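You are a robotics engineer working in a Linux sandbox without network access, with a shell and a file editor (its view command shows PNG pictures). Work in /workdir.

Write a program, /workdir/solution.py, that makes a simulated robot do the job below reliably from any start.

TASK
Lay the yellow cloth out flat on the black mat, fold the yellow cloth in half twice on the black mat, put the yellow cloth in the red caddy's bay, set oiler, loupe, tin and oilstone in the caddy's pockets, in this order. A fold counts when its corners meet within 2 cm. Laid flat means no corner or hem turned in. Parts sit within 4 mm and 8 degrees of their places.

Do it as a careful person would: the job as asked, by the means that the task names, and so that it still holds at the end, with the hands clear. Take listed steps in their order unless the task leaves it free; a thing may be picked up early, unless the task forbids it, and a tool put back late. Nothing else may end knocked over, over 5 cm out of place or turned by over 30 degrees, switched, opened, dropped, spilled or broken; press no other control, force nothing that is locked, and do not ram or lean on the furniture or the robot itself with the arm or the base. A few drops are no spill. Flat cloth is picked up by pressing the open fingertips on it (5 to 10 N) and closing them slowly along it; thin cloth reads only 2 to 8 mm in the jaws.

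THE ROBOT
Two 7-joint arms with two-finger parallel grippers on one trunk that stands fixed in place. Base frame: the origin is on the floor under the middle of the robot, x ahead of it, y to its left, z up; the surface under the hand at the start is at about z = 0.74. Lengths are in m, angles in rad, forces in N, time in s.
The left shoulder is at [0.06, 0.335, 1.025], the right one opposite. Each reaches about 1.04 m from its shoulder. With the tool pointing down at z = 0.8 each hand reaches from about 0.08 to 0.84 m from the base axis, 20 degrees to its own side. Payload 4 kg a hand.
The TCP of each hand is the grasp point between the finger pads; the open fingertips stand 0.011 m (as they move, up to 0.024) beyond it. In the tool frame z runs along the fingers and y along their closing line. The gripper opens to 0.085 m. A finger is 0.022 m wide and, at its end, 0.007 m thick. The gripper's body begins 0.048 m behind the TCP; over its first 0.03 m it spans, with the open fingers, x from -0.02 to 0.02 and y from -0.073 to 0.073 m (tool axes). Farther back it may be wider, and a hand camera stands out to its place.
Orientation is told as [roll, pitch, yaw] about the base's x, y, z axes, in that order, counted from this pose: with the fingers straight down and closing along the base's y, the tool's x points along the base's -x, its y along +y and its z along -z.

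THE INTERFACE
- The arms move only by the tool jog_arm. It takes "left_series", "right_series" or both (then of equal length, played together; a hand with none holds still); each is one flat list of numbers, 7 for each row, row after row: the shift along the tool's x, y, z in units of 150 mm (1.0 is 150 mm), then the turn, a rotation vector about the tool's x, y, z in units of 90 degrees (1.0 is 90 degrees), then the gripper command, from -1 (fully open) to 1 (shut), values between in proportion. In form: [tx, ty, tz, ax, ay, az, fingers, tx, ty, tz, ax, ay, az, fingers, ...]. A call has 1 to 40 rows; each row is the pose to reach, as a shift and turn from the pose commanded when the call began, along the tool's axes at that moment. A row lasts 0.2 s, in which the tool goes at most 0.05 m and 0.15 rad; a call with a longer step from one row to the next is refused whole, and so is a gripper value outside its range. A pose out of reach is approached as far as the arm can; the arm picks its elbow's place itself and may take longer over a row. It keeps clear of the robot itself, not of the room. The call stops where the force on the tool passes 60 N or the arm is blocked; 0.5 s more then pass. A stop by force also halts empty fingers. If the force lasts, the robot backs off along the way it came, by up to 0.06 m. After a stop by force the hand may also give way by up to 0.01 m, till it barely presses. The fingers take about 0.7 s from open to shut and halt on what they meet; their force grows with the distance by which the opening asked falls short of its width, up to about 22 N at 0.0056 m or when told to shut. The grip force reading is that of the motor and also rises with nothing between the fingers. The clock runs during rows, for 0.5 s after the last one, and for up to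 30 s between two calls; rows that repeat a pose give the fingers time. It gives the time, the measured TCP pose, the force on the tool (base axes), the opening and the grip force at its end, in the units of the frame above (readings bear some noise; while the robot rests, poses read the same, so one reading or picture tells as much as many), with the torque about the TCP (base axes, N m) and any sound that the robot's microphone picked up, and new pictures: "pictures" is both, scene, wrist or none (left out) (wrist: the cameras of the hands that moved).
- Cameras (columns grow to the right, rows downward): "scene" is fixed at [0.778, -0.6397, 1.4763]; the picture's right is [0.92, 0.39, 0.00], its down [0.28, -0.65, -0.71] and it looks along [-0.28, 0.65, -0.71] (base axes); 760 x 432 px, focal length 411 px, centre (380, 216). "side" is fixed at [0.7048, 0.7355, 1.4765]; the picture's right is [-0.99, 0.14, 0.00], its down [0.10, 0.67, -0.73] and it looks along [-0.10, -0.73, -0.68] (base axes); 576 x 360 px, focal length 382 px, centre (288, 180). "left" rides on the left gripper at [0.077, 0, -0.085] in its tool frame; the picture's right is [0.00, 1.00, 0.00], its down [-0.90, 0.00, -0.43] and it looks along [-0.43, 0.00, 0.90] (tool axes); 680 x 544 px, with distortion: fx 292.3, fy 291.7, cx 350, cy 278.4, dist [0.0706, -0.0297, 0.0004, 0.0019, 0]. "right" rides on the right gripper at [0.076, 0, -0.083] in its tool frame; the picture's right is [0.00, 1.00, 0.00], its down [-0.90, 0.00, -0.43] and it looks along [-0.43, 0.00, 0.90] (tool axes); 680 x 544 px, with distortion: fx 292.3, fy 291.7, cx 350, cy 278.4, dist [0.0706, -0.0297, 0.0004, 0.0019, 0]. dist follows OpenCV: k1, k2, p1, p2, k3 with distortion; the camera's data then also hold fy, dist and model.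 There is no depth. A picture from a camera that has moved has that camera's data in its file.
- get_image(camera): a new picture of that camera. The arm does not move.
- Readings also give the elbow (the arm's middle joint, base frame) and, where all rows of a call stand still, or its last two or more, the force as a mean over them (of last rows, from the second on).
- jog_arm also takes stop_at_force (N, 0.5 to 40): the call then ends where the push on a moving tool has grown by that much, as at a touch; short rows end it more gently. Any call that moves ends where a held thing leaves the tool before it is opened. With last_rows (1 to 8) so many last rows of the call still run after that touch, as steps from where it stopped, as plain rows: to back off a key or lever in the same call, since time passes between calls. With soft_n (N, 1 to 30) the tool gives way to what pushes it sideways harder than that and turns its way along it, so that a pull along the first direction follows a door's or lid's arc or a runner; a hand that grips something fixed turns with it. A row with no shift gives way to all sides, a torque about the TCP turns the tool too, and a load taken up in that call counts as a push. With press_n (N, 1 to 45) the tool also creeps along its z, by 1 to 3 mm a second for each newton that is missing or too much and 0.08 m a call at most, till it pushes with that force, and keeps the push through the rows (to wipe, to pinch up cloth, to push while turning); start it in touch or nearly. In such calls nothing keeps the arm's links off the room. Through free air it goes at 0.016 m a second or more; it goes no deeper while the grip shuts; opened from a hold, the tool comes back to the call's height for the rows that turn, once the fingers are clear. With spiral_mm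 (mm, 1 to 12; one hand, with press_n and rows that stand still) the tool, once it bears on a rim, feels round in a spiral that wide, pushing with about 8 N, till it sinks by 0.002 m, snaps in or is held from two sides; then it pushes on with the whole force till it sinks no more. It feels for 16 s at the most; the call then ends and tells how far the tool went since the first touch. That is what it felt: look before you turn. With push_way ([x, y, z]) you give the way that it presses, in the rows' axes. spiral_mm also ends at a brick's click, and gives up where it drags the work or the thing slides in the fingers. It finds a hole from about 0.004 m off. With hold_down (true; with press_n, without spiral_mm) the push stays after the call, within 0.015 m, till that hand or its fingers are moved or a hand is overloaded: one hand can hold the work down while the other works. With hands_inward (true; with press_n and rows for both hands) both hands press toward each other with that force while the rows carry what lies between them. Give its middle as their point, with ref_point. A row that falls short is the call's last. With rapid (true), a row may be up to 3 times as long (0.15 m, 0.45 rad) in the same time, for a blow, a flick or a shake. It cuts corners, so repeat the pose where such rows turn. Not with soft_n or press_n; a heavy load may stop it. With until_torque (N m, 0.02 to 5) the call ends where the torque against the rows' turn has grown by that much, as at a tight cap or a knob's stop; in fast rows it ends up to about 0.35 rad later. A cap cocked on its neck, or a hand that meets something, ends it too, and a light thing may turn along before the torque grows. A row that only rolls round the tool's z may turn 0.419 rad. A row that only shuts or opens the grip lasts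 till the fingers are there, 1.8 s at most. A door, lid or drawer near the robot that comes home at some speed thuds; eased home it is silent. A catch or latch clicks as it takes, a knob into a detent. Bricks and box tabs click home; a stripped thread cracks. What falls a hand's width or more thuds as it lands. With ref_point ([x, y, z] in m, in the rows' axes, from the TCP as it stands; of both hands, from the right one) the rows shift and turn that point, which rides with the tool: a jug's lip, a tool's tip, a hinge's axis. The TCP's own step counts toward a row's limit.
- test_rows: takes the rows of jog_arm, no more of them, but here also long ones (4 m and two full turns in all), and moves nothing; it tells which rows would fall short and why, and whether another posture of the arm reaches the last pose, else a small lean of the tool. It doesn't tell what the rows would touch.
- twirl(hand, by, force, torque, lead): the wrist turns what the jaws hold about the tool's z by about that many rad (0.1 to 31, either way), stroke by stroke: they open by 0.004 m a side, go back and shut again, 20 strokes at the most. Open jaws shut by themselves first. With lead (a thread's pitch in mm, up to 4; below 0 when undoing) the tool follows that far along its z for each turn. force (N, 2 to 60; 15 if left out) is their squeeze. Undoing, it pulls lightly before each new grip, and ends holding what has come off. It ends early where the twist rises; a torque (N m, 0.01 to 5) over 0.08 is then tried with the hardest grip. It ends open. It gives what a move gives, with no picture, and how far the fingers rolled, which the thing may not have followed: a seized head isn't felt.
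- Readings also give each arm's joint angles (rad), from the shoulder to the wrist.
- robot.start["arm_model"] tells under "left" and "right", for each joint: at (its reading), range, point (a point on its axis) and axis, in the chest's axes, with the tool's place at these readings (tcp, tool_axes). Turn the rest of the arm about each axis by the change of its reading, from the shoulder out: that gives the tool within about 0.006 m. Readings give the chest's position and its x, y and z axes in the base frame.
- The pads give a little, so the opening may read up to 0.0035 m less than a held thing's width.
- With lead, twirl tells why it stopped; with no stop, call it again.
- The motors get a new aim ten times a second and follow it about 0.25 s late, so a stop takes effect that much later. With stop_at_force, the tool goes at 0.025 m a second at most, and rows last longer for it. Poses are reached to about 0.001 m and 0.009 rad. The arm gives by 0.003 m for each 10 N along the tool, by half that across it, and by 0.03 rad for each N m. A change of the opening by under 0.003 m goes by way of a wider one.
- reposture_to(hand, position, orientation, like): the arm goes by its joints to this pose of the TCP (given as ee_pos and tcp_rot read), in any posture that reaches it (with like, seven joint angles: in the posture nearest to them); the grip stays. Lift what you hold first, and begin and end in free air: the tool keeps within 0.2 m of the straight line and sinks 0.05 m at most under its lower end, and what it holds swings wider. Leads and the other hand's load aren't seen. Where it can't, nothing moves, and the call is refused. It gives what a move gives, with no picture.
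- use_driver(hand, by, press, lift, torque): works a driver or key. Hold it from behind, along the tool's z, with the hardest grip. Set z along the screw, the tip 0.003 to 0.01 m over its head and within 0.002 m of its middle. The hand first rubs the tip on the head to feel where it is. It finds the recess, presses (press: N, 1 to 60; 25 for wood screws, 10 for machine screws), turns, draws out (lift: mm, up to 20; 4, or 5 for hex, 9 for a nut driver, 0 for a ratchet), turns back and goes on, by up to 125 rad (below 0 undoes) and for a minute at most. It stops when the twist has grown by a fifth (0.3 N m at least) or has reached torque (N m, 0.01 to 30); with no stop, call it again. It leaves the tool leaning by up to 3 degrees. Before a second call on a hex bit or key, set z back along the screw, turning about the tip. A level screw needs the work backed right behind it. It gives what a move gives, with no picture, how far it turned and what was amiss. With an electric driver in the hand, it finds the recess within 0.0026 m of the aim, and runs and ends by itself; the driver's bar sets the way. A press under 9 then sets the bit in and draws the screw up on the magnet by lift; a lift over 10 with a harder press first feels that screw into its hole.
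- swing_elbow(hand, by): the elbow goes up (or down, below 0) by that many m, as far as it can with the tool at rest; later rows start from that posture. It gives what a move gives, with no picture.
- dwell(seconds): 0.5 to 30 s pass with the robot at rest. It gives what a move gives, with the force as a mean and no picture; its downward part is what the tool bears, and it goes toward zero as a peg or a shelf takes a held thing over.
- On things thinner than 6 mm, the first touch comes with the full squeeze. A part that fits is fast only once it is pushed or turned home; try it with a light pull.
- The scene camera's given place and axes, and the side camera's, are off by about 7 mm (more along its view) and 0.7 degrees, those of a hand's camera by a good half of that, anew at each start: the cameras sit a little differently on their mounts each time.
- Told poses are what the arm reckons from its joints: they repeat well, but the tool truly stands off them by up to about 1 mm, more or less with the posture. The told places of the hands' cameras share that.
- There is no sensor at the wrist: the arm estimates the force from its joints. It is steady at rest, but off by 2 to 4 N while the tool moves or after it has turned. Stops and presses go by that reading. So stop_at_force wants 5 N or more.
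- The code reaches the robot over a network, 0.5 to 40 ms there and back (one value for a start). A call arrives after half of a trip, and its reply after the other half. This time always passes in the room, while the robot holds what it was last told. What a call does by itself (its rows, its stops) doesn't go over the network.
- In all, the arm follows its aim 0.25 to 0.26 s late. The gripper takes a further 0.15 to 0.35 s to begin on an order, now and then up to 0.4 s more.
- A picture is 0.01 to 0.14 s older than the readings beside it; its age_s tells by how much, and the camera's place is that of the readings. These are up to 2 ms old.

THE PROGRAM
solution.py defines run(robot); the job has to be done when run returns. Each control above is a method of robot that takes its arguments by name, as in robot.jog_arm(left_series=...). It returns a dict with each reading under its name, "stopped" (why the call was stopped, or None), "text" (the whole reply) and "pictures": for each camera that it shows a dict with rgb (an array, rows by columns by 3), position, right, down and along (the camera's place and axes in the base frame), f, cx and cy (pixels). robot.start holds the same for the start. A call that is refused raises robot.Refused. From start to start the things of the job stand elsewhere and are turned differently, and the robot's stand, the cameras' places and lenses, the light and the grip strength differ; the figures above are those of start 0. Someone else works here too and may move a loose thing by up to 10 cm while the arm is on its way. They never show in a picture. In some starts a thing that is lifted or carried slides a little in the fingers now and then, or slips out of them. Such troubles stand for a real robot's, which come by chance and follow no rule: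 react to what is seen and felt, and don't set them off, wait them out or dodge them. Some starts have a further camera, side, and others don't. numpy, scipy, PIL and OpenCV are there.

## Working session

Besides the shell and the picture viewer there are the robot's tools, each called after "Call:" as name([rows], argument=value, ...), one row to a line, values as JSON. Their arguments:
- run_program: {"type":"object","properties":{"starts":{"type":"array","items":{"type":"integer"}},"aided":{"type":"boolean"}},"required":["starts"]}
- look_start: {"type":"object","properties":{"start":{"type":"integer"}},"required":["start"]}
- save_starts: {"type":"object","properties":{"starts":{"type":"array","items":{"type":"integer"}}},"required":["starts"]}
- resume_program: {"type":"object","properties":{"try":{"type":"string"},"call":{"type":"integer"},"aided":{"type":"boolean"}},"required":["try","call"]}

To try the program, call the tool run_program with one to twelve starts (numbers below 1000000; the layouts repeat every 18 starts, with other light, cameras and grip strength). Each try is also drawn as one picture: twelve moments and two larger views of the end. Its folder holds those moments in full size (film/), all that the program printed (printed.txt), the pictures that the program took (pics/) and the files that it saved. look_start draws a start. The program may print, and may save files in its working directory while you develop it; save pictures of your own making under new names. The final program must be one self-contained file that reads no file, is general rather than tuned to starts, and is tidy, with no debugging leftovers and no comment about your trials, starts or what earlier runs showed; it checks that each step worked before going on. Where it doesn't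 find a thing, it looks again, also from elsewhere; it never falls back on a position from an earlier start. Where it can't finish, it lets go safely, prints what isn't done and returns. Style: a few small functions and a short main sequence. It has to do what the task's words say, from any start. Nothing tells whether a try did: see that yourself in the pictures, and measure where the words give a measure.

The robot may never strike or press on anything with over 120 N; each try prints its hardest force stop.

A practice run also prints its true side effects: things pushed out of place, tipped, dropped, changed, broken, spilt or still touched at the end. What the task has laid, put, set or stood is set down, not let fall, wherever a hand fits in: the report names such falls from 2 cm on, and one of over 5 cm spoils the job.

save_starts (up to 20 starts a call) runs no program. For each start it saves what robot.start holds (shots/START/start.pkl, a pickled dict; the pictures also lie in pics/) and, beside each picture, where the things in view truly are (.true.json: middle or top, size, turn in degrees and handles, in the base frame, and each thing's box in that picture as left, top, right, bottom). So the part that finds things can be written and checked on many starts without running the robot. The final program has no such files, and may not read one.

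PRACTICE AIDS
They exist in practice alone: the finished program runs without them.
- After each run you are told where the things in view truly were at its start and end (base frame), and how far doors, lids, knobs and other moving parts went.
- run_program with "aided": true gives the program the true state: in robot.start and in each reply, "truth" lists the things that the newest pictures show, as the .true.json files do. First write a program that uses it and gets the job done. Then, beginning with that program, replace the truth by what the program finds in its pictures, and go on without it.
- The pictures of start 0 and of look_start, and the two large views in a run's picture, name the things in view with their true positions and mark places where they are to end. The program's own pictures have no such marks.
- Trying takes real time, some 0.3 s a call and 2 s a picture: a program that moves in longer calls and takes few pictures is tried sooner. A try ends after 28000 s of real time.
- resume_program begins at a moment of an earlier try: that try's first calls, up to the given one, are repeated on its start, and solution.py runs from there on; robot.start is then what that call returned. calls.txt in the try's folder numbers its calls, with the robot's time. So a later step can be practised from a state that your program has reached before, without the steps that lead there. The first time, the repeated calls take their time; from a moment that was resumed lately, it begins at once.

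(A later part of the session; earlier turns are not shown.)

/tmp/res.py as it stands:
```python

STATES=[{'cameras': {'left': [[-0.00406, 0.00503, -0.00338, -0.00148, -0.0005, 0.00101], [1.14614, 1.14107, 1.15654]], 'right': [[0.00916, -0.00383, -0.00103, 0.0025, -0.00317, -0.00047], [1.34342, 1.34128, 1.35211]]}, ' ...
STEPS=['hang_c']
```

```bash
cd /workdir; cat dev/c_vision.py
```

```text
# ---------------------------------------------------------------- pictures

class View:
    """A picture with its camera; `mount` corrects the camera's turn and place in its own axes, `gain` its colours."""

    def __init__(self, data, mount=(0.0,) * 6, gain=1.0):
        told = Rotation.from_matrix(np.array([data["right"], data["down"], data["along"]], float).T)
        self.data = data
        self.rgb = np.float32(np.asarray(data["rgb"]) * gain)
        self.axes = (told * Rotation.from_rotvec(mount[:3])).as_matrix()
        self.eye = np.asarray(data["position"], float) + told.apply(mount[3:])
        self.focal = np.array([data["f"], data.get("fy", data["f"])])
        self.centre = np.array([data["cx"], data["cy"]]) - 0.5
        self.dist = np.asarray(data.get("dist", np.zeros(5)), float)

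    def pixels(self, points):
        local = (np.asarray(points) - self.eye) @ self.axes
        x, y = np.moveaxis(local[..., :2] / np.maximum(local[..., 2:], 1e-3), -1, 0)
        k1, k2, p1, p2, k3 = self.dist
        r2 = np.minimum(x * x + y * y, 2.6)
        gain = 1 + r2 * (k1 + r2 * (k2 + r2 * k3))
        bent = np.stack([x * gain + p2 * r2, y * gain + p1 * r2], -1)
        bent += np.stack([x, y], -1) * np.clip(2 * (p1 * y + p2 * x), -0.1, 0.1)[..., None]
        return bent * self.focal + self.centre

    def ground(self, pixels, z):
        """Where the rays through these pixels meet the level z."""
        bent = (np.asarray(pixels, float).reshape(-1, 1, 2) - self.centre) / self.focal
        rays = at_height(cv2.undistortPoints(bent, np.eye(3), self.dist)[:, 0], 1.0) @ self.axes.T
        return self.eye[:2] + rays[:, :2] * ((z - self.eye[2]) / rays[:, 2])[:, None]

    def sample(self, points, image=None):
        """The picture's values at a two-dimensional array of points; zero outside the picture."""
        image = self.rgb if image is None else image
        where = np.clip(self.pixels(points), -9, 9999).astype(np.float32)
        return cv2.remap(image.astype(np.float32), where, None, cv2.INTER_LINEAR)

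    def mask(self, colour):
        """Where the picture has this colour, given as ranges of hue, saturation and brightness."""
        (hue_from, hue_to), (pale, deep), (dark, bright) = colour
        hue, sat, val = np.moveaxis(cv2.cvtColor(cv2.GaussianBlur(self.rgb, (0, 0), 0.6), cv2.COLOR_RGB2HSV), -1, 0)
        return ((hue - hue_from) % 360 <= hue_to - hue_from) & (pale <= sat) & (sat <= deep) & (dark <= val) & (val < bright)


class Plan:
    """A square grid on a level plane, to see pictures as from straight above."""

    def __init__(self, middle, half, z, step):
        self.origin, self.step = np.asarray(middle[:2]) - half, step
        ticks = np.arange(int(2 * half / step) + 1) * step
        self.points = at_height(np.stack(np.meshgrid(ticks, ticks), -1) + self.origin, z)

    def outlines(self, mask):
        """The outlines of the mask's patches, largest first, counter-clockwise, in metres."""
        found = cv2.findContours(mask.astype(np.uint8), cv2.RETR_LIST, cv2.CHAIN_APPROX_NONE)[0]
        found = sorted((c for c in found if cv2.contourArea(c, True) < -8), key=cv2.contourArea, reverse=True)
        return [c[::-1, 0] * self.step + self.origin for c in found]


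def area(outline):
    return cv2.contourArea(np.float32(outline))


def box_of(outline):
    """The smallest rectangle round an outline: its frame and its two sides."""
    middle, sides, angle = cv2.minAreaRect(np.float32(outline))
    return np.array([*middle, np.radians(angle)]), np.array(sides)


def viewpoint(hand, target, distance, twist, gap):
    """A pose from which the hand's camera sees the target clear of the fingers."""
    way = outward(hand, target)
    for lean in np.arange(0, 1.2, 0.03):
        p = pose(target, MAT_Z, way + twist, gap, lean * direction(way))
        p[:3] -= tool_axes(p) @ [0.077 - 0.12 * distance, 0, distance - 0.085]
        if reachable(hand, p):
            break
    return p


def look(rig, hand, target, distance, twist=0.0):
    """A picture of the target from this hand, the other hand standing back."""
    gap = FULL_GAP if rig.grip[hand] else 0.0
    rig.travel({hand: viewpoint(hand, target[:2], distance, twist, gap), other(hand): aside(other(hand), target)})
    return rig.picture(hand)


def search(rig, name, spot, near, distance):
    """What `spot` finds in a picture of the place; failing that, in wider pictures from round about."""
    for shift in (None, (0, 0), (0, -0.22), (0, 0.22), (-0.15, 0), (0.15, 0)):
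        target = np.clip(near[:2] + (shift or 0), [0.3, -0.8], [0.8, 0.6])
        found = spot(look(rig, nearest_hand(target), target, 0.56 if shift else distance))
        if found is not None:
            return found
    raise Failure(f"the {name} was not found")


def aside(hand, target):
    """A waiting pose between the target and the hand's rest, clear of the other hand and of its view."""
    side = 1 if hand == "left" else -1
    place = np.array([0.45, side * max(side * target[1] + 0.36, 0.05)])
    return pose(place, 1.0, outward(hand, place), FULL_GAP)


# ---------------------------------------------------------------- the mat

def spot_mat(view):
    """The rough frame of the dark square in a picture, or None."""
    plan = Plan((0.6, 0.0), 1.0, MAT_Z, 0.005)
    light = cv2.GaussianBlur(view.sample(plan.points).max(-1), (0, 0), 0.8)
    best, best_fill = None, 0.8
    for level in range(30, 150, 8):
        dark = cv2.morphologyEx(np.uint8((light < level) & (light > 0)), cv2.MORPH_OPEN, np.ones((7, 7)))
        for outline in plan.outlines(dark)[:6]:
            frame, sides = box_of(outline)
            fill = area(outline) / sides.prod() - np.abs(sides - MAT_SIDE).max()
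            if np.abs(sides - MAT_SIDE).max() < 0.03 and fill > best_fill:
                best, best_fill = np.array([*frame[:2], wrap(frame[2], np.pi / 2)]), fill
    return best


def steepest(values, blur):
    """For each row of samples, the fractional index of its steepest rise, and that rise."""
    rise = ndimage.gaussian_filter1d(values, blur, axis=1, order=1, mode="nearest")
    rows, best = np.arange(len(rise)), rise[:, 1:-1].argmax(1) + 1
    before, peak, after = (rise[rows, best + k] for k in (-1, 0, 1))
    return best + np.clip((after - before) / (4 * peak - 2 * before - 2 * after + 1e-9), -0.5, 0.5), peak


def mat_edge_pixels(view, mat, span):
    """For each side of the mat, the pixels where dark turns to light within `span` of it."""
    across = MAT_SIDE / 2 + np.arange(-span, span, 0.0005)
    along = np.linspace(-0.47, 0.47, 40) * MAT_SIDE
    sides = []
    for side in range(4):
        frame = mat + [0, 0, side * np.pi / 2]
        values = view.sample(at_height(from_frame(frame, np.stack(np.meshgrid(across, along), -1)), MAT_Z))[..., 1]
        edge = np.stack([across[0] + 0.0005 * steepest(values, 4)[0], along], 1)
        pixels = view.pixels(at_height(from_frame(frame, edge), MAT_Z))
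        clear = (values.min(1) > 3) & (values[:, -3:].sum(1) > 1.4 * values[:, :3].sum(1))
        sides.append(pixels[clear & (pixels[:, 1] < FINGER_ROW)])
    return sides


def fit_mount(views, mat):
    """The camera's mount correction and the mat's frame that agree best with all views of the mat."""
    def misfit(x):
        errors = [x[:3] * 0.05, x[3:6] * 0.08]
        for view, sides in zip(views, edges):
            view = View(view.data, x[:6])
            for side, pixels in enumerate(sides):
                frame = x[6:] + [0, 0, side * np.pi / 2]
                z = TABLE_Z if to_frame(frame, view.eye[:2])[0] > MAT_SIDE / 2 else MAT_Z
                if len(pixels):
                    errors.append(to_frame(frame, view.ground(pixels, z))[:, 0] - MAT_SIDE / 2)
        return np.concatenate(errors) * 1000

    x = np.concatenate([np.zeros(6), mat])
    for span in (0.035, 0.015, 0.01, 0.01):
        edges = [mat_edge_pixels(View(view.data, x[:6]), x[6:], span) for view in views]
        fit = least_squares(misfit, x, loss="cauchy", f_scale=span * 80, x_scale=0.01)
        x = fit.x
    dbg("mount", np.round(x, 4).tolist(), len(fit.fun), np.median(np.abs(fit.fun)).round(2))  #DBG
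    if np.sum(np.abs(fit.fun) < 1) < 60 * len(views):
        raise Failure("the mat's edges could not be measured")
    return x[:6], x[6:]


def find_mat(rig):
    """Turn the cameras outward and look for the mat, from further places if need be."""
    views = [View(data) for data in rig.robot.start["pictures"].values()]
    rig.move({hand: [rig.pose(hand) * [1, 1, 1, 0.6, 1, 1, 1]] for hand in HANDS})
    rig.travel({hand: rest_pose(hand) for hand in HANDS})
    for hand, y in ((None, 0), ("scene", 0), ("left", 0.2), ("right", -0.2), ("left", 0.5), ("right", -0.5)):
        if hand:
            views = [look(rig, hand, (0.68, y), 0.6) if hand in HANDS else rig.picture(hand)]
        for view in views:
            mat = spot_mat(view)
            if mat is not None:
                return mat
    raise Failure("the black mat was not found")


def calibrate(rig, mat):
    """Learn each hand camera's mount and colour cast from views of the mat; gives the mat's exact frame."""
    for hand in HANDS:
        turn = np.sign(rig.pose(hand)[3] - outward(hand, mat))
        views = [look(rig, hand, mat[:2] + shift, distance, twist * turn) for shift, distance, twist in
                 (((0, 0), 0.46, 1.5), ((-0.02, 0.14), 0.55, 0), ((-0.02, -0.14), 0.42, 0), ((0, 0), 0.46, -1.5))]
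        nearer = spot_mat(views[1])
        mount, mat = fit_mount(views, mat if nearer is None else nearer)
        grey = np.median([view.sample(Plan(mat, 0.14, MAT_Z, 0.005).points) for view in views], axis=(0, 1, 2))
        rig.cameras[hand] = mount, MAT_GREY / grey
    return mat
```

```bash
cd /workdir; sed -n 1,300p dev/d_cloth.py
```

```text
# ---------------------------------------------------------------- seeing the cloth

def resampled(outline, step=0.002):
    closed = ndimage.gaussian_filter1d(outline, 1.5, axis=0, mode="wrap")
    closed = np.vstack([closed, closed[:1]])
    run = np.concatenate([[0], np.cumsum(np.linalg.norm(np.diff(closed, axis=0), axis=1))])
    ticks = np.arange(0, run[-1], step)
    return np.stack([np.interp(ticks, run, closed[:, k]) for k in (0, 1)], 1)


def spot_cloth(view):
    """The outline of the broadest yellow patch, a point every 2 mm, or None."""
    plan = Plan(view.ground(view.centre, MAT_Z)[0], 0.45, MAT_Z + 0.002, 0.001)
    mask = np.uint8(view.sample(plan.points, view.mask(YELLOW)) > 0.5)
    broad = cv2.distanceTransform(mask, cv2.DIST_L2, 3) * plan.step
    if broad.max() < 0.016:
        return None
    labels = cv2.connectedComponents(mask)[1]
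    outline = resampled(plan.outlines(labels == labels.flat[broad.argmax()])[0])
    LAST[:] = [view, outline]  #DBG
    return outline


def openness(outline):
    return area(outline) / HEMS.prod()


def depth_in(outline, point):
    return cv2.pointPolygonTest(np.float32(outline), tuple(map(float, point)), True)


def on_mat(mat, outline, margin=0.004):
    return np.abs(to_frame(mat, outline)).max() < MAT_SIDE / 2 - margin


def corners_of(outline):
    """The four corners of a roughly oblong outline: near right, far right, far left, near left."""
    frame = box_of(outline)[0]
    local = to_frame([*frame[:2], wrap(frame[2], np.pi / 2)], outline)
    return outline[np.argmax(local @ SQUARE.T, axis=0)]


def sides_of(outline):
    """The distances from corner to corner: right, far, left and near side."""
    corners = corners_of(outline)
    return np.linalg.norm(corners - np.roll(corners, -1, 0), axis=1)


def lies_flat(mat, outline):
    """Whether the whole cloth shows, each hem at its full length."""
    short = min(np.max(np.tile(hems, 2) - sides_of(outline)) for hems in (HEMS, HEMS[::-1]))
    dbg("FLAT?", round(openness(outline), 3), sides_of(outline).round(3), on_mat(mat, outline))  #DBG
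    return on_mat(mat, outline) and openness(outline) > 0.97 and short < 0.009


class Tip:
    """A point of the cloth's outline, with the outline's inner angle there and the way inward."""

    def __init__(self, outline, index, arm=8):
        self.outline, self.index, self.point = outline, index, outline[index]
        start = bearing(outline[(index + arm) % len(outline)] - self.point)
        self.angle = (bearing(outline[index - arm] - self.point) - start) % (2 * np.pi)
        self.inward, self.depth = start + self.angle / 2, 0.008


def tips_of(outline, widest=2.4):
    """The outline's tips; two that lie close together are approached askew, so that a pinch takes only one."""
    tips = [Tip(outline, index) for index in range(len(outline))]
    least = ndimage.minimum_filter1d([tip.angle for tip in tips], 17, mode="wrap")
    tips = [tip for tip, angle in zip(tips, least) if tip.angle == angle < widest]
    for first, second in zip(tips, tips[1:] + tips[:1]):
        close = np.linalg.norm(first.point - second.point) < 0.042
        if close and depth_in(outline, (first.point + second.point) / 2) < -0.003:
            first.inward, second.inward = first.inward - 0.6, second.inward + 0.6
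            first.depth = second.depth = 0.004
    return tips


def hem_doubt(first, second):
    """How little the outline from one tip on to the next looks like a whole hem with two clean corners."""
    run = np.roll(first.outline, -first.index, 0)[:(second.index - first.index) % len(first.outline)]
    chord = second.point - first.point
    bulge = np.abs((run - first.point) @ leftward(unit(chord))).max()
    length = np.linalg.norm(chord) + 0.003
    misfit = max(HEMS[0] - length, 0) / 0.02 + max(length - HEMS[1], 0) / 0.006
    skew = sum(max((tip.angle - 1.75) / 0.25, (1.5 - tip.angle) / 0.6, 0) ** 2 for tip in (first, second))
    return misfit ** 2 + (bulge / 0.018) ** 2 + skew


def pairs_to_try(outline, held):
    """Pairs of tips to lift the cloth by, best first: likely hems, then tips that lie far apart."""
    ranked, opened = [], openness(outline) > 0.6
    for first, second in itertools.permutations(tips_of(outline), 2):
        length = np.linalg.norm(first.point - second.point)
        again = sum(any(np.linalg.norm(tip.point - xy) < 0.06 for xy in held) for tip in (first, second))
        doubt = hem_doubt(first, second) + (2 * again if opened else 20 * (again == 2) + 5 * (len(held) == 1))
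        if doubt < (40 if opened else 9):
            ranked.append((doubt - 40, True, (first, second)))
        if first.angle < second.angle and length > 0.19:
            ranked.append((20 - 30 * length + 20 * (again == 2) + max(first.angle, 1.7) + max(second.angle, 1.7), False, (first, second)))
    return sorted(ranked, key=lambda entry: entry[0])


# ---------------------------------------------------------------- handling the cloth

# The cloth is lifted to `hang` plus `over`, turned by `turn`, and drawn down over `run` along `way` to `end`.
Lay = namedtuple("Lay", "end way run hang turn over", defaults=[0.0])


def finger_reach(gap):
    """How far the fingertips stand beyond the TCP."""
    return 0.025 - 2.4 * max(gap - 0.012, 0) ** 2


def tips_at(p):
    return p[:3] + finger_reach(p[6]) * tool_axes(p)[:, 2]


def regapped(p, gap):
    """The pose with another gap and the fingertips as far out as before."""
    place = tips_at(p) - finger_reach(gap) * tool_axes(p)[:, 2]
    return pose(place, place[2], p[3], gap, p[4:6])


def tips_pose(xy, z, heading, gap, lean):
    """The pose with the fingertips at xy and their lowest edge at z."""
    p = pose(xy, z, heading, gap, lean)
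    axes = tool_axes(p)
    p[:3] -= finger_reach(gap) * axes[:, 2]
    p[2] += np.abs(axes[2, :2]) @ [0.011, 0.007 + gap / 2]
    return p


def on_tips(hand, xy, z, heading, gap, way=None, lean=(0.0, 0.0)):
    """The same, with as much added lean, outward or along `way`, as reach requires."""
    way = direction(outward(hand, xy)) if way is None else way
    for more in np.arange(0, 1.5, 0.02):
        p = tips_pose(xy, z, heading, gap, lean + more * way)
        if reachable(hand, p):
            break
    return p


def level_pinch(hand, xy, heading, gap, turn=0.0, lean=(0.0, 0.0)):
    """A pose with both fingertips level on the cloth, the wrist free to turn on by `turn`."""
    out = outward(hand, xy)
    twist = wrap(heading - out, np.pi)
    way = direction(out + twist)
    p = on_tips(hand, xy, MAT_Z, out + wrap(twist + turn / 2, np.pi) - turn / 2, gap, way, lean)
    return on_tips(hand, xy + unit(p[4:6]) * min(0.04 * np.linalg.norm(p[4:6]), 0.008), MAT_Z, p[3], gap, way, lean)


def tip_pinch(hand, tip, deeper=0.0, turn=0.0, gap=PINCH_GAP):
    """A pose with a finger on either side of a tip, turned off that as little as reach allows."""
    out, spot = outward(hand, tip.point), tip.point + (tip.depth + deeper) * direction(tip.inward)
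    for heading in out + wrap(tip.inward - out, np.pi) * np.linspace(1, 0, 11):
        p = level_pinch(hand, spot, heading, gap + 2 * deeper, turn)
        if np.linalg.norm(p[4:6]) < 0.55:
            break
    return p


def feasible(stations, obstacles):
    """Whether the hands can take each of these sets of poses, clear of each other and of the things about."""
    for poses in stations:
        for hand, p in poses.items():
            too_flat = p[2] < MAT_Z + 0.05 and np.linalg.norm(p[4:6]) > MAX_LEAN
            if too_flat or not reachable(hand, p) or stretch(hand, p) < ARM_FOLDED or clearance(body(hand, p), obstacles) < 0.002:
                return False
        if len(poses) == 2 and arms_apart(poses) < 0.008:
            return False
    return True


def carry(rig, stations, **options):
    return rig.move({hand: [poses[hand] for poses in stations] for hand in stations[0]}, **options)


def raised(poses, dz, gap=None):
    return {hand: changed(p, dz=dz, gap=gap) if dz < 0.04 else leaned(hand, changed(p, dz=dz, gap=gap))
            for hand, p in poses.items()}


def middle_of(poses):
    return np.mean([tips_at(p)[:2] for p in poses.values()], axis=0)


def moved(poses, place, turn, height):
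    """The poses shifted and turned as one, so that the middle of their fingertips is at this place."""
    return {hand: on_tips(hand, from_frame([*place, turn], tips_at(p)[:2] - middle_of(poses)),
                          MAT_Z + height, p[3] + turn, p[6]) for hand, p in poses.items()}


def lay_stations(poses, lay):
    """The way up until the cloth hangs free, and the slanting way down that draws it out."""
    start, top = lay.end - lay.run * lay.way, lay.hang + lay.over
    up = [moved(poses, middle_of(poses), 0, part * top) for part in (0.5, 1)]
    up += [moved(poses, start + part * (middle_of(poses) - start), (1 - part) * lay.turn, top) for part in (0.5, 0)]
    down = [moved(poses, start + part * lay.run * lay.way, lay.turn, height * lay.hang + 0.003)
            for part, height in ((0, 1), (0.33, 0.76), (0.9, 0.1), (1, 0))]
    return up, down


def holding(rig, hands):
    return [hand for hand in hands if 0.0005 < rig.gap(hand) < 0.016]


def touch_down(rig, poses):
    """Bring the open fingertips down to the cloth; false if they meet something under it."""
    rig.travel({**{other(hand): aside(other(hand), p) for hand, p in poses.items()}, **raised(poses, 0.12)})
    carry(rig, [raised(poses, 0.055)], speed=0.12)
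    return carry(rig, [raised(poses, dz) for dz in (0.03, 0.006)], stop_at_force=10)


def downward(rig, hands):
    """Straight down, in the tools' axes."""
    return unit(-sum(tool_axes(rig.pose(hand))[2] for hand in hands)).tolist()


def shut_along(rig, poses):
    """Press the fingertips down and shut them slowly; false if cloth that springs off a finger cuts that short."""
    rows, count = {}, int(max(map(rig.gap, poses)) / 0.0035) + 2
    for hand, p in poses.items():
        p = changed(p, rig.pose(hand)[2] - regapped(p, rig.gap(hand))[2])
        rows[hand] = [regapped(p, gap) for gap in np.pad(np.linspace(rig.gap(hand), 0, count), 2, "edge")]
    return rig.play(rows, press_n=9, push_way=downward(rig, poses))


def rise(rig, hands, *heights, gap=None, **options):
    return carry(rig, [raised(rig.poses(hands), dz, gap) for dz in heights], **options)


def pinch(rig, poses):
    """Press the open fingertips on the cloth, shut them along it and lift a little; true if all hands hold it."""
    if touch_down(rig, poses) and any(shut_along(rig, poses) for _ in range(12)) and holding(rig, poses) == list(poses):
        rise(rig, poses, 0.022, gap=0, speed=0.04)
        if holding(rig, poses) == list(poses):
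            return True
    dbg("PINCH FAILED")  #DBG
    let_go(rig, poses)
    return False


def let_go(rig, hands, gap=PINCH_GAP):
    """Open and rise; gives the places of the fingertips."""
    poses = rig.poses(hands)
    gap = max([gap] + [rig.gap(hand) + 0.008 for hand in hands if rig.grip[hand] == 0 and rig.gap(hand) > EMPTY])
    carry(rig, [raised(poses, 0, gap)])
    top = raised(poses, 0.12)
    if len(top) == 2 and arms_apart(top) < 0.005:
        top = arranged({hand: (tips_at(p), tips_at(p)[2], p[3], poses[hand][4:6]) for hand, p in top.items()}, np.zeros((0, 4)))
    carry(rig, [raised(poses, 0.015, gap), raised(poses, 0.035, gap), raised(top, 0, gap)])
    return [tips_at(p)[:2] for p in poses.values()]


def lay_out(rig, mat, hands, stations, speed):
    """Lay the held cloth down and let go; a hand that is left holding it alone trails it over the mat."""
    up, down = stations
    if not (carry(rig, up, speed=speed, hold=2) and carry(rig, down, speed=speed)):
        dbg("SLIP", rig.state["stopped"])  #DBG
        if len(hands) == 2 and len(holding(rig, hands)) == 1:
            return trail(rig, mat, *holding(rig, hands))
    return let_go(rig, hands)


def side_of(mat):
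    """1 if the mat lies to the left, else -1."""
    return 1 if nearest_hand(mat) == "left" else -1


def trail(rig, mat, hand):
    """Let the cloth hang from one hand and lay it down along the mat's diagonal."""
    way = direction(mat[2] + side_of(mat) * np.pi / 4)
    way, run = (way, 0.44) if hand == nearest_hand(mat) else (-way, 0.25)
    end, p = mat[:2] + 0.17 * way, rig.pose(hand)
    rig.go(other(hand), max((aside(other(hand), xy) for xy in (p, end, end - run * way)), key=lambda q: abs(q[1])))
    return lay_out(rig, mat, [hand], lay_stations({hand: p}, Lay(end, way, run, 0.39, outward(hand, end) - p[3], 0.12)), 0.21)


# ---------------------------------------------------------------- spreading

def plan_drape(bench, tips, is_hem, deeper, flip):
    """Pinch poses at two tips and the lay that is to follow, or None if the hands cannot do it."""
    mat, plans = bench.mat, []
    for left, right in (tips, tips[::-1]):
        line = left.point - right.point
        if is_hem:
            body_beyond = ((left.outline.mean(0) - right.point) @ leftward(line) < 0) != flip
            way, run = direction(mat[2]) * (-1 if body_beyond else 1), 0.35
            end = from_frame(mat, [-0.17 if body_beyond else 0.135, -0.025 * side_of(mat)])
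        else:
            way, run = direction(mat[2] - side_of(mat) * np.pi / 4), 0.29
            end = mat[:2] + 0.03 * way
        across = bearing(leftward(way)) % np.pi
        poses = {hand: tip_pinch(hand, tip, deeper, wrap(across - bearing(line))) for hand, tip in zip(HANDS, (left, right))}
        lay = Lay(end, way, run, 0.315, wrap(across - bearing(tips_at(poses["left"]) - tips_at(poses["right"]))))
        if abs(lay.turn) < 2.2 and feasible(sum(lay_stations(poses, lay), [poses, raised(poses, 0.12)]), bench.obstacles()):
            plans.append((max(np.linalg.norm(p[4:6]) for p in poses.values()) + 0.1 * abs(lay.turn), poses, lay))
```

```bash
cd /workdir; sed -n 300,560p dev/d_cloth.py; cat dev/f_main.py
```

```text
            plans.append((max(np.linalg.norm(p[4:6]) for p in poses.values()) + 0.1 * abs(lay.turn), poses, lay))
    return min(plans, key=lambda plan: plan[0])[1:] if plans else None


def drape(bench, outline, held, deeper, flip):
    """Let the cloth hang between both hands and lay it out; gives where they let go, None without a fit pair of tips."""
    rig = bench.rig
    for cost, is_hem, tips in pairs_to_try(outline, held)[:10]:
        plan = plan_drape(bench, tips, is_hem, deeper, flip and openness(outline) > 0.72)
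        dbg("PAIR", round(cost, 2), is_hem, [(np.round(t.point, 3).tolist(), round(t.angle, 2)) for t in tips], plan is not None)  #DBG
        if plan:
            poses, lay = plan
            dbg_cloth(f"{'hem' if is_hem else 'far'} {cost + 40 * is_hem:.1f}", bench, poses)  #DBG
            return lay_out(rig, bench.mat, HANDS, lay_stations(rig.poses(), lay), 0.18) if pinch(rig, poses) else []
    return None


def shake_out(bench, outline, held, misses):
    """Pinch an outlying tip and trail the cloth over the mat by it; gives where the hand let go."""
    away, plans = np.mean(held or outline, axis=0), []
    for hand in (nearest_hand(bench.mat), other(nearest_hand(bench.mat))):
        for tip in sorted(tips_of(outline, np.pi), key=lambda tip: 0.04 * tip.angle - np.linalg.norm(tip.point - away)):
            poses = {hand: tip_pinch(hand, tip, 0.004 * (misses % 3))}
            if feasible([poses], bench.obstacles() + [0, 0, 0, 0.008]):
                plans.append(poses)
    if not plans:
        raise Failure("no hand can get at the cloth")
    poses = plans[misses % len(plans)]
    dbg_cloth("one", bench, poses)  #DBG
    return trail(bench.rig, bench.mat, *poses) if pinch(bench.rig, poses) else []


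def smooth(bench, outline, way):
    """Draw the cloth over the mat by its near (-1) or far (1) corners, which pulls the wrinkles out."""
    rig, mat, corners = bench.rig, bench.mat, corners_of(outline)
    leading = corners[[3, 0] if way < 0 else [2, 1]]
    spots = [corner + 0.036 * unit(corners.mean(0) - corner) for corner in leading]
    poses = {hand: on_tips(hand, spot, MAT_Z, outward(hand, spot), 0.02) for hand, spot in zip(HANDS, spots)}
    turn = wrap(mat[2] + np.pi / 2 - bearing(leading[0] - leading[1]))
    dbg_cloth(f"drag {way}", bench, poses)  #DBG
    for reach in ((-0.158, -0.145, -0.13) if way < 0 else (0.15, 0.13, 0.11)):
        ends = moved(poses, from_frame(mat, [reach, -0.025 * side_of(mat)]), turn, 0.0)
        if feasible([poses, ends], bench.obstacles()):
            if touch_down(rig, poses):
                carry(rig, [raised(poses, -0.0005)], speed=0.02, hold=1)
                halfway = moved(poses, (middle_of(poses) + middle_of(ends)) / 2, turn / 2, 0.0)
                carry(rig, [raised(halfway, -0.0005), raised(ends, -0.0005)], speed=0.05)
            rise(rig, HANDS, 0.02, 0.12)
            return


def full_corners(outline):
    """Where the corners would be if none were turned in, and how far each is."""
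    frame, sides = box_of(outline)
    corners = corners_of(from_frame(frame, SQUARE * sides / 2))
    return corners, np.array([-depth_in(outline, corner) for corner in corners])


def iron(bench, outline, way):
    """Stroke the near (-1) or far (1) corners outward and press them flat; each hand in turn holds the hem down."""
    corners, lacks = full_corners(outline)
    starts, ends = {}, {}
    for hand, index in zip(HANDS, (3, 0) if way < 0 else (2, 1)):
        edges = np.array([unit(corners[k] - corners[index]) for k in (3 - index, index ^ 1)])
        inside = 1.4 * lacks[index]
        spots = corners[index] + np.array([[inside + 0.04, max(inside - 0.008, 0.014)], [0.009, 0.013]]) @ edges
        starts[hand], ends[hand] = (on_tips(hand, spot, MAT_Z, outward(hand, spot), 0.0) for spot in spots)
    dbg_cloth(f"iron {way}", bench, starts)  #DBG
    if feasible([starts, ends], bench.obstacles()):
        if touch_down(bench.rig, starts):
            stations = [raised(starts, -0.001)]
            for hand in HANDS:
                stroke = changed(starts[hand], 0.003), changed(ends[hand], 0.003), changed(ends[hand], -0.001)
                stations += [{**stations[-1], hand: p} for p in stroke]
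            carry(bench.rig, stations[1:], speed=0.03, hold=1)
        let_go(bench.rig, HANDS, 0.0)


def spread(bench):
    """Work the cloth until it lies flat on the near part of the mat; gives its outline."""
    mat, held, touches, misses, rounds = bench.mat, [], 0, 0, 0
    for attempt in range(60):
        outline = bench.see_cloth()
        frame = box_of(outline)[0]
        nearer_half, square_on = to_frame(mat, frame[:2])[0] < -0.015, abs(wrap(frame[2] - mat[2], np.pi / 2)) < 0.3
        if lies_flat(mat, outline) and square_on and (nearer_half or touches > 2):
            return outline
        touches += 1
        if openness(outline) > 0.72 and square_on and touches <= (2 if nearer_half else 3):
            smooth(bench, outline, 1 if nearer_half else -1)
            held = []
        elif openness(outline) > 0.95 and square_on and touches <= 5:
            iron(bench, outline, SQUARE[full_corners(outline)[1].argmax(), 0])
        else:
            rounds += touches > 2
            stalled = attempt % 6 == 5 and openness(outline) < 0.6 or misses > 2
            ends = drape(bench, outline, held, 0.004 * misses, rounds % 2) if on_mat(mat, frame[:2]) and not stalled else None
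            if ends is None:
                ends = shake_out(bench, outline, held, misses)
            if ends and not on_mat(mat, frame[:2]):
                bench.survey()
            if ends:
                held, bench.cloth = ends, mat[:2]
            touches, misses = 0, 0 if ends else misses + 1
    raise Failure("the cloth could not be laid flat")


# ---------------------------------------------------------------- folding

# The fingers take the cloth `gap` wide, `inset` from its edges. It hangs `hang` low, is turned by `turn`, and is
# laid from `start` (mat's frame) over `run` along `way` till the fingertips are `low`; they then stroke on.
Fold = namedtuple("Fold", "gap inset hang turn start way run lean low stroke")
FOLDS = (Fold(0.04, 0.012, 0.135, -np.pi / 2, (-0.025, -0.158), np.pi / 2, 0.2, 0.4, 0.008, 0.045),
         Fold(0.07, 0.017, 0.12, 0.0, (0.075, 0.0), np.pi, 0.165, -0.2, 0.011, 0.06))


def arranged(wishes, obstacles):
    """Poses for both hands' (xy, z, heading, lean), leaned off that as little as reach and room allow."""
    def poses(more, gap):
        return {hand: tips_pose(xy, z, heading, gap, lean + extra)
                for (hand, (xy, z, heading, lean)), extra in zip(wishes.items(), more.reshape(2, 2))}

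    def slack(more):
        opened = poses(more, PINCH_GAP)
        reach = [ARM_REACH - 0.002 - stretch(hand, p) for hand, p in opened.items()]
        room = [clearance(body(hand, p), obstacles) - 0.005 for hand, p in opened.items()]
        return 10 * np.array([arms_apart(opened) - 0.01, *reach, *room])

    best = minimize(lambda more: more @ more, np.zeros(4), constraints={"type": "ineq", "fun": slack},
                    method="SLSQP", options={"maxiter": 25, "ftol": 1e-4})
    return poses(best.x, 0.0)


def crease_pinches(bench, outline, fold, turn):
    """Pinch poses at the middles of the left and right edge, and how far the hands must lean apart; or None."""
    corners = full_corners(outline)[0]
    middles = corners[2:].mean(0), corners[:2].mean(0)
    inwards = np.outer([1, -1], unit(middles[1] - middles[0]))
    spots = [middle + (fold.inset - depth_in(outline, middle)) * inward for middle, inward in zip(middles, inwards)]
    for splay in np.arange(0, MAX_LEAN, 0.02):
        poses = {hand: level_pinch(hand, spot, bearing(inward), fold.gap, turn, splay * inward)
                 for hand, spot, inward in zip(HANDS, spots, inwards)}
        if feasible([poses], bench.obstacles()):
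            return poses, splay
    return None, None


def halving_stations(bench, poses, splay, fold, turn):
    """The way up until the halves hang together, and the slanting way down that lays them out."""
    def station(xy, share, height, lean):
        offsets = {hand: from_frame([0, 0, share * turn], tips_at(p)[:2] - middle) for hand, p in poses.items()}
        return arranged({hand: (xy + offset, MAT_Z + height, poses[hand][3] + share * turn, lean * way - splay * unit(offset))
                         for hand, offset in offsets.items()}, bench.obstacles())

    mat, middle = bench.mat, middle_of(poses)
    turn = wrap(mat[2] + np.pi / 2 + turn - bearing(tips_at(poses["left"]) - tips_at(poses["right"])))
    start, way = from_frame(mat, np.add(fold.start, [0, np.clip(0.02 - mat[1], -0.03, 0.11)])), direction(mat[2] + fold.way)
    top = fold.hang + 0.015
    up = [station(middle, 0, height, 0) for height in (0.08, top)]
    up += [station(middle + share * (start - middle), share, top, 0.75 * share * fold.lean) for share in (0.25, 0.5, 0.75, 1)]
    slant = (0, fold.hang, 0.75), (0.55, 0.71 * fold.hang, 1), (1, fold.low, 1)
    return up, [station(start + part * fold.run * way, 1, height, share * fold.lean) for part, height, share in slant]


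def halve(bench, outline, fold):
    """Pinch both ends of the crease, lift till the halves hang together, lay them down and stroke the crease flat."""
    rig, turn = bench.rig, fold.turn * side_of(bench.mat)
    poses, splay = crease_pinches(bench, outline, fold, turn)
    dbg_cloth(f"fold{FOLDS.index(fold) + 1}", bench, poses or {})  #DBG
    if poses and pinch(rig, poses):
        up, down = halving_stations(bench, rig.poses(), splay, fold, turn)
        way = direction(bench.mat[2] + fold.way)
        if carry(rig, up, speed=0.1, hold=2) and carry(rig, down, speed=0.1):
            dbg_note(rig, "laid")  #DBG
            carry(rig, [{hand: changed(p, 0, run * way, 0.015) for hand, p in down[-1].items()}
                        for run in (0.001, 0.002, 0.003, 0.004, fold.stroke)], speed=0.04)
        bench.cloth = np.mean(let_go(rig, HANDS, 0.015), axis=0) - 0.07 * way


def fold_once(bench, outline):
    iron(bench, outline, -1)
    halve(bench, bench.see_cloth(), FOLDS[0])


def fold_again(bench, outline):
    halve(bench, outline, FOLDS[1])


def is_strip(mat, outline):
    """Whether the cloth lies folded once, corner on corner."""
    sides = sides_of(outline)
    dbg("STRIP?", round(openness(outline), 3), sides.round(3), box_of(outline)[1].round(3))  #DBG
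    return on_mat(mat, outline) and sides[::2].min() > HEMS[0] - 0.02 and np.all(np.abs(sides[1::2] - 0.13) < 0.025)


def is_packet(outline):
    """Whether the cloth lies folded twice, corner on corner."""
    sides = box_of(outline)[1]
    dbg("PACKET?", round(openness(outline), 3), sides_of(outline).round(3), sides.round(3))  #DBG
    return 0.2 < openness(outline) < 0.3 and sides.max() < 0.175


def in_bay(caddy, outline):
    return np.all(np.abs(to_frame(caddy, outline) - BAY) < BAY_SIDES / 2)


def stow(bench, outline):
    """Pinch the folded cloth where its two creases lie on each other, and tow it over the rim into the bay."""
    rig, corners, hand = bench.rig, full_corners(outline)[0], nearest_hand(bench.caddy)
    inward = unit(corners[0] - corners[2])
    p = level_pinch(hand, corners[2] + 0.028 * inward, bearing(inward), FULL_GAP, -1.6)
    dbg_cloth("stow", bench, {hand: p})  #DBG
    if not (feasible([{hand: p}], bench.obstacles()) and pinch(rig, {hand: p})):
        return
    begun = to_frame(bench.caddy, tips_at(p)[:2])
    route = [(begun, 0.03, 0.005, 0.02, 0.2), (begun, 0.08, -0.045, 0.02, -0.4), ((begun + BAY) / 2, 0.05, 0.07, 0.02, -1.1),
             (BAY, -0.01, 0.16, 0.045, -1.6), (BAY, -0.025, 0.05, 0.045, -1.6), (BAY, 0.02, -0.04, 0.03, -1.1),
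             (BAY, 0.055, -0.075, 0.008, -0.8)]
    level = p[3] + wrap(bench.caddy[2] - bearing(-inward))
    rig.go(hand, *[on_tips(hand, from_frame(bench.caddy, origin + [x, y]), MAT_Z + height, level + heading, 0.0)
                   for origin, x, y, height, heading in route], speed=0.08)
    dbg_note(rig, "towed")  #DBG
    bench.cloth = let_go(rig, [hand])[0] - 0.08 * direction(bench.caddy[2] - 0.8)


def put_cloth_away(bench):
    """Spread, fold and stow the cloth, beginning anew whenever a step does not come out right."""
    steps = (("lay the cloth flat", None, lambda outline: lies_flat(bench.mat, outline)),
             ("fold the cloth", fold_once, lambda outline: is_strip(bench.mat, outline)),
             ("fold the cloth again", fold_again, lambda outline: is_packet(outline) and on_mat(bench.mat, outline, 0)),
             ("put the cloth in the bay", stow, lambda outline: is_packet(outline) and in_bay(bench.caddy, outline)))
    for _ in range(8):
        outline = spread(bench)
        for _, step, worked in steps[1:]:
            step(bench, outline)
            outline = bench.see_cloth()
            if not worked(outline):
                break
        else:
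            dbg_cloth("end", bench)  #DBG
            return
    dbg_cloth("bad", bench)  #DBG
    raise Failure("the cloth could not be folded and stowed")


# ---------------------------------------------------------------- the job

def stand_back(rig):
    """Set down whatever is still held and take the hands clear."""
    for hand in HANDS:
        if rig.grip[hand] == 0 and rig.gap(hand) > EMPTY:
            rig.go(hand, changed(rig.pose(hand), MAT_Z + 0.015 - tips_at(rig.pose(hand))[2]), stop_at_force=6)
        if rig.pose(hand)[2] < 0.88:
            release(rig, hand, min(rig.gap(hand) + 0.008, FULL_GAP))
    rig.travel({hand: rest_pose(hand) for hand in HANDS})


@guarded  #DBG
def run(robot):
    rig = Rig(robot)
    dbg_truth(robot.start); _N[0] = 0  #DBG
    undone = ["cloth"] + [part.name for part in PARTS]
    try:
        bench = Bench(rig)
        dbg_bench(bench)  #DBG
        put_cloth_away(bench)
        undone.remove("cloth")
        for part in PARTS:
            set_part(bench, part)
            undone.remove(part.name)
            dbg("DONE", part.name[:4])  #DBG
    except (Failure, robot.Refused) as error:
        dbg("Failure", error, __import__("traceback").format_exc())  #DBG
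        print(f"Stopped: {error}. Not put away: {', '.join(undone)}.")
    try:
        stand_back(rig)
    except (Failure, robot.Refused) as error:
        print(f"The hands could not be taken back: {error}.")
```

```bash
cd /workdir; cat dev/e31.py; echo ------; cat dev/e32.py; echo -----; cat dev/dbg.py; cat dev/res.py; cat dev/mk.sh; cat dev/shown.sh; cat dev/ev.py
```

```text
def snap(rig, tag, xy):
    dbg_note(rig, tag); dbg_snap(rig, "scene", [*xy[:2], MAT_Z + 0.02], 55)

def halve(bench, outline, fold):
    rig, turn = bench.rig, fold.turn * side_of(bench.mat)
    poses, splay = crease_pinches(bench, outline, fold, turn)
    dbg_held("strip")
    if poses and pinch(rig, poses):
        dbg_note(rig, "pinched " + str([rig.gap("left"), rig.gap("right")]))
        up, down = halving_stations(bench, rig.poses(), splay, fold, turn)
        way = direction(bench.mat[2] + fold.way)
        carry(rig, up, speed=0.1, hold=2)
        dbg_note(rig, "up")
        carry(rig, down, speed=0.1)
        dbg_note(rig, "laid")
        if fold.stroke:
            carry(rig, [{hand: changed(p, 0, run * way, OPEN) for hand, p in down[-1].items()}
                        for run in (0.001, 0.002, 0.003, 0.004, fold.stroke)], speed=0.04)
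        bench.cloth = np.mean(let_go(rig, HANDS, 0.02), axis=0) - 0.07 * way


def stow(bench, outline):
    rig, corners, hand = bench.rig, full_corners(outline)[0], nearest_hand(bench.caddy)
    middle, inward = corners[1:3].mean(0), unit(corners[0] - corners[1])
    p = level_pinch(hand, middle + (DEPTH - depth_in(outline, middle)) * inward, bearing(leftward(inward)), GAP3, -1.57)
    dbg_cloth("stow", bench, {hand: p})
    if not (feasible([{hand: p}], bench.obstacles()) and pinch(rig, {hand: p})):
        return
    dbg("HELD gaps", rig.gap(hand)); dbg_note(rig, "pinched")
    begun = to_frame(bench.caddy, tips_at(p)[:2])
    route = [(begun + [(BAY[0] - begun[0]) * np.sin(a), 0.1 * (np.cos(a) - 1)], 0.02, -a) for a in np.linspace(0, np.pi / 2, 6)[1:]]
    route += [(BAY + [0, y], height, -np.pi / 2) for y, height in ((0.16, 0.04), (0.06, 0.04), (-0.02, 0.025), (-0.075, 0.01))]
    level = p[3] + wrap(bench.caddy[2] - bearing(-inward))
    path = [on_tips(hand, from_frame(bench.caddy, xy), MAT_Z + height, level + heading, 0.0) for xy, height, heading in route]
    for part in (path[:5], path[5:7], path[7:]):
        rig.go(hand, *part, speed=0.08)
        snap(rig, "tow", part[-1][:2] + [0, 0.05])
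    bench.cloth = let_go(rig, [hand], 0.025)[0] + [0, 0.06]

@guarded
def run(robot):
    bench = resumed(robot); rig = bench.rig
    halve(bench, bench.see_cloth(), F2); outline = bench.see_cloth(); dbg_snap(rig, "scene", [*bench.cloth, MAT_Z], 50)
    if is_packet(outline) and GAP3:
        stow(bench, outline); is_packet(bench.see_cloth())
    dbg_cloth("end", bench)

def shut_along(rig, poses, only=None):
    rows, count = {}, int(max(map(rig.gap, only or poses)) / STEP) + 2
    for hand, p in poses.items():
        p = changed(p, rig.pose(hand)[2] - regapped(p, rig.gap(hand))[2])
        gaps = np.linspace(rig.gap(hand), 0, count) if only is None or hand in only else np.full(count, rig.grip[hand])
        rows[hand] = [regapped(p, gap) for gap in np.pad(gaps, (WAIT, 2), "edge")]
    return rig.play(rows, press_n=PRESS, push_way=downward(rig, poses))

def pinch(rig, poses):
    touch_down(rig, poses)
    for only in (ORDER if len(poses) == 2 else [None]):
        any(shut_along(rig, poses, only) for _ in range(12))
        dbg_note(rig, "shut " + str([rig.gap(h) for h in poses]))
    rise(rig, poses, 0.022, gap=0, speed=0.04)
    return True

def shut_along(rig, poses, ends):
    rows, count = {}, int(max(abs(rig.gap(hand) - end) for hand, end in ends.items()) / STEP) + 2
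    for hand, p in poses.items():
        p = changed(p, rig.pose(hand)[2] - regapped(p, rig.gap(hand))[2])
        gaps = np.linspace(rig.gap(hand), ends[hand], count) if hand in ends else np.full(count, rig.grip[hand])
        rows[hand] = [regapped(p, gap) for gap in np.pad(gaps, (WAIT, 2), "edge")]
    return rig.play(rows, press_n=PRESS, push_way=downward(rig, poses))

def pinch(rig, poses):
    touch_down(rig, poses)
    for step in (ORDER if len(poses) == 2 else [{h: 0 for h in poses}]):
        if isinstance(step, dict):
            any(shut_along(rig, poses, step) for _ in range(12))
        else:
            hands, *steps = step
            carry(rig, [{hand: changed(regapped(poses[hand], gap), dz) for hand in hands} for dz, gap in steps], speed=0.04)
            continue
        dbg_note(rig, "shut " + str([rig.gap(h) for h in poses]))
    carry(rig, [{h: changed(regapped(p, 0), 0.022) for h, p in poses.items()}], speed=0.04)
    return True
------

def snap(rig, tag, xy):
    dbg_note(rig, tag); dbg_snap(rig, "scene", [*xy[:2], MAT_Z + 0.02], 55)

def hang_c(bench, outline):
    rig, corners, hand = bench.rig, corners_of(outline), "left"
    inward = unit(corners[0] - corners[2])
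    p = level_pinch(hand, corners[2] + 0.01 * inward, bearing(inward), 0.045)
    dbg_cloth("stow", bench, {hand: p})
    if pinch(rig, {hand: p}):
        at = lambda run, h: on_tips(hand, corners[2] + run * inward, MAT_Z + h, p[3], 0.0)
        rig.go(hand, at(0.03, 0.1), at(0.1, 0.18), at(0.2, 0.22), speed=0.1, hold=3)
        dbg_note(rig, f"up {rig.gap(hand)}"); dbg_snap(rig, "scene", tips_at(rig.pose(hand)) - [0, 0, 0.1], 55)
        rig.go(hand, at(0.24, 0.19), at(0.12, 0.13), at(0, 0.02), at(-0.02, 0.008), speed=0.1)
        let_go(rig, [hand])

def push_in(bench, outline):
    rig, corners = bench.rig, full_corners(outline)[0]
    way, left = unit(corners[1] - corners[0]), unit(corners[3] - corners[0])
    pin = on_tips("left", corners[2] - 0.03 * way - 0.018 * left, MAT_Z + 0.004, bearing(-left), 0.03, lean=-0.35 * left)
    at = lambda run, z=0.0: on_tips("right", corners[0] + 0.035 * left + run * way, MAT_Z + z, bearing(way), 0.012, lean=0.0 * left)
    dbg_cloth("stow", bench, {"left": pin, "right": at(-0.025)}); dbg("HELD apart", arms_apart({"left": pin, "right": at(0.03)}))
    touch_down(rig, {"left": pin, "right": at(-0.025)})
    carry(rig, [{"left": pin, "right": at(-0.025, -0.001)}], speed=0.02)
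    for run in (0.0, 0.015, 0.03):
        rig.go("right", at(run, -0.001), speed=0.03); dbg_note(rig, f"push {run}")
    let_go(rig, HANDS, 0.02)

@guarded
def run(robot):
    bench = resumed(robot); rig = bench.rig
    for step in STEPS:
        globals()[step](bench, bench.see_cloth())
    is_packet(bench.see_cloth()); dbg_cloth("end", bench); dbg_snap(rig, "scene", [*bench.cloth, MAT_Z], 50)
-----

import time as _time, pickle as _pickle
_T0 = _time.time(); TRUTH = {}; LAST = []; _N = [0, 0]
def dbg(*a):
    with open("log.txt", "a") as f: print(*a, file=f)
def dbg_truth(reply):
    _N[0] += 1
    for t in reply.get("truth") or []: TRUTH[t["name"]] = t
def dbg_call(rig, rows, first, options):
    s = rig.state; dbg_truth(s)
    out = f"  #{_N[0]} t={s['time']:.1f} real={_time.time()-_T0:.0f} {options or ''}"
    for h, poses in rows.items():
        goal = poses[first:first + 40][-1]; p = rig.pose(h)
        miss = np.linalg.norm(goal[:3] - p[:3])
        out += f" | {h[0]} {np.round(p[:6], 3).tolist()} gap={s[h+'_finger_gap']} F={s[h+'_ft_force']}"
        if miss > 0.012 and not options: out += f" MISS {miss:.3f} q={s[h+'_joint angles']}"
    extra = [l for l in s["text"].split("\n") if not l.startswith(("left", "right", "chest", "time"))]
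    dbg(out, *extra)
    if s["time"] > globals().get("CAP", 1e9): raise TimeoutError("cap")
def dbg_cloth(tag, bench, poses={}):
    view, outline = LAST; mid = box_of(outline)[0][:2]
    half = 0.25 if openness(outline) > 0.31 or tag[:3] in ("one", "far", "hem") else 0.125
    plan = Plan(bench.mat[:2] - [0.02, 0] if on_mat(bench.mat, mid) and half > 0.2 else mid, half, MAT_Z + 0.002, half / 220)
    im = np.ascontiguousarray(view.sample(plan.points).clip(0, 255).astype(np.uint8)[..., ::-1])
    px = lambda p: tuple(int(round(v)) for v in (np.asarray(p[:2]) - plan.origin) / plan.step)
    c = TRUTH.get("yellow cloth")
    if c:
        k = np.array(c["own_corners"])
        for q, col in zip(k, ((0, 0, 255), (0, 255, 0), (255, 0, 255), (255, 255, 0))): cv2.circle(im, px(view.ground(view.pixels(q), MAT_Z + 0.002)[0]), 5, col, 2)
        dbg("CLOTH", tag, c["own_corners"], c["lies_open"], c["top_z"], "hems", np.linalg.norm((k - np.roll(k, -1, 0))[:, :2], axis=1).round(3).tolist(), "spread", np.linalg.norm((k[:, None] - k)[..., :2], axis=2).max().round(3), f"#{_N[0]}")
    else: dbg("CLOTH", tag, "[[]]", round(openness(outline), 2), f"#{_N[0]}")
    for p in poses.values():
        for s in (1, -1): cv2.line(im, *[px(from_frame([*tips_at(p)[:2], p[3]], [x, s * (p[6] / 2 + 0.003)])) for x in (-0.011, 0.011)], (255, 60, 0), 2)
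    im = np.ascontiguousarray(im.transpose(1, 0, 2)[::-1, ::-1])
    cv2.putText(im, f"{tag} #{_N[0]} a={openness(outline):.3f}", (4, im.shape[0] - 6), 0, 0.7, (255, 255, 255), 2)
    _N[1] += 1
    cv2.imwrite(f"d{_N[1]:02d}.jpg", im)
    _pickle.dump(dict(tag=tag, call=_N[0], outline=outline, mat=bench.mat, truth=c, poses=poses, parts={p.name: f for p, f in bench.parts.items()}), open(f"d{_N[1]:02d}.pkl", "wb"))

def dbg_held(tag, x=None):
    c = TRUTH.get("yellow cloth")
    dbg("HELD", tag, x is not None and np.round(np.array(x) * 1000).astype(int).tolist(), c and np.round((np.array(c["own_corners"]) - [0, 0, MAT_Z]) * 1000).astype(int).tolist())

def guarded(main):
    def run(robot):
        try: main(robot)
        except Exception:
            import traceback; dbg("EXC", traceback.format_exc())
    return run

def resumed(robot):
    rig = Rig(robot); dbg_truth(robot.start); eye = rig.picture("scene").eye
    STATE = min(globals()["STATES"], key=lambda s: np.linalg.norm(eye - s["eye"])); _N[0] = STATE["call"] + 1
    rig.cameras = {h: (np.array(m), np.array(g)) for h, (m, g) in STATE["cameras"].items()}
    bench = Bench.__new__(Bench); bench.rig = rig; bench.mat = np.array(STATE["mat"]); bench.caddy = np.array(STATE["caddy"]); bench.parts = {p: np.array(STATE["parts"][p.name]) for p in PARTS if p.name in STATE["parts"]}; bench.cloth = np.array(STATE["cloth"]); dbg_bench(bench)
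    return bench

def dbg_bench(bench):
    dbg("STATE", dict(cameras={h: [np.round(x, 5).tolist() for x in c] for h, c in bench.rig.cameras.items()}, mat=bench.mat.round(5).tolist(), caddy=bench.caddy.round(5).tolist()))

TRUE_NAME = {"oiler": "small oiler", "loupe": "black loupe", "tin": "marking blue tin", "oilstone": "orange oilstone"}
def dbg_part(tag, part, frame, oversize, share, view):
    t = TRUTH.get(TRUE_NAME[part.name])
    dbg(tag, part.name, f"#{_N[0]}", frame.round(4).tolist(), "err", t and np.round((frame[:2] - t["centre"][:2]) * 1000, 1).tolist(), t and t["foot_top_z"], t and t["tilt"], "over", round(oversize * 1000, 1), "share", round(float(share), 2))

def dbg_note(rig, tag):
    rig.picture("scene"); dbg_held(tag, [tips_at(p) - [0, 0, MAT_Z] for p in rig.poses().values()])

def dbg_snap(rig, hand, xyz, r=110):
    v = rig.picture(hand); u = np.clip(v.pixels(np.array(xyz)).astype(int), r, [680 - r, 544 - r]); _N[1] += 1
    cv2.imwrite(f"c{_N[1]:02d}.jpg", v.rgb[u[1] - r:u[1] + r, u[0] - r:u[0] + r, ::-1].clip(0, 255).astype(np.uint8), [1, 95])
import sys,re,glob,pickle,json,numpy as np
# res.py TRY@CALL[,TRY@CALL...] [lines] : constants for resumed runs -> /tmp/res.py
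out=[]
for item in sys.argv[1].split(','):
    name,call=item.split('@'); d=f'/workdir/runs/{name}'; call=int(call)
    eye=json.load(open(sorted(glob.glob(d+'/pics/*_scene.json'))[0]))['position']
    m=re.search(r'^STATE (.*)$',open(d+'/log.txt').read(),re.M) or re.search(r'^STATE=(.*)$',open(d+'/solution.py').read(),re.M)
    S=eval(m[1]); P=min((pickle.load(open(f,'rb')) for f in glob.glob(d+'/d*.pkl')),key=lambda p:abs(p['call']-call))
    S['parts']={k:np.round(v,4).tolist() for k,v in P['parts'].items()}; S['cloth']=((P['outline'].min(0)+P['outline'].max(0))/2).round(3).tolist()
    out.append(dict(S,call=call,eye=eye))
open('/tmp/res.py','w').write(f"\nSTATES={out}\n"+'\n'.join(sys.argv[2:])+'\n')
#!/bin/bash
# mk.sh main.py : debug build
cd /workdir; cat dev/a_head.py dev/b_motion.py dev/c_vision.py dev/d_cloth.py $(ls dev/e_parts.py 2>/dev/null) dev/dbg.py "$@" > solution.py; python3 dev/lint.py solution.py; date
#!/bin/bash
# shown.sh N COLS W [CUT] : report and montage of the newest N runs
cd /workdir; F=""
for R in $(ls -d runs/* | tail -$1); do echo "== $R"; grep -E "^(CLOTH|HELD|PINCH|SLIP|EXC|[A-Za-z.]*Error|  File|.*Failure)|Force stop|blocked" $R/log.txt | sed -E 's/hems \[[^]]*\] //; s/, /,/g' | cut -c1-${4:-170}
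F="$F $(ls $R/[cdp][0-9]*.jpg | awk -F/ '{print substr($NF,2) " " $0}' | sort -n | cut -d' ' -f2)"; done
python3 dev/mont.py /tmp/m.png $2 $3 $F; date
import sys,glob,re
# ev.py run : one line of events per try
for f in sorted(glob.glob(f'/workdir/runs/{sys.argv[1]}*/log.txt')):
    out=[]; L=open(f).read().split('\n')
    for i,l in enumerate(L):
        if l.startswith('CLOTH'):
            m=re.match(r'CLOTH (\S*).*\]\] (\S+)',l); out.append(f'|{float(m[2])*100:.0f} {m[1]}')
            s=re.search(r'spread (\S+)',l)
            if s and m[1] in('stow','end','bad'): out.append(f'<{float(s[1])*1000:.0f}>')
        elif l.startswith('PINCH FAILED'): out.append('FAIL')
        elif l.startswith(('SLIP','UNWIND')): out.append(l.split()[0])
        elif l.startswith('DONE'): out.append(l)
        elif re.match(r'^\S*(Error|Failure|Refused)',l): out.append(l[:90])
        elif ' MISS ' in l and 'stopped' not in l: out.append('MISS'+l.split()[0])
        elif "'press_n'" in l and 'stopped' not in l: out.append('('+','.join(f'{float(g)*1000:.0f}' for g in re.findall(r'gap=(\S+)',l))+')')
    t=re.findall(r't=(\S+) real=(\d+)','\n'.join(L))
    print(f.split('/')[3][4:].replace('start','s'),' '.join(out).replace(' (','('),t[-1] if t else '')
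```

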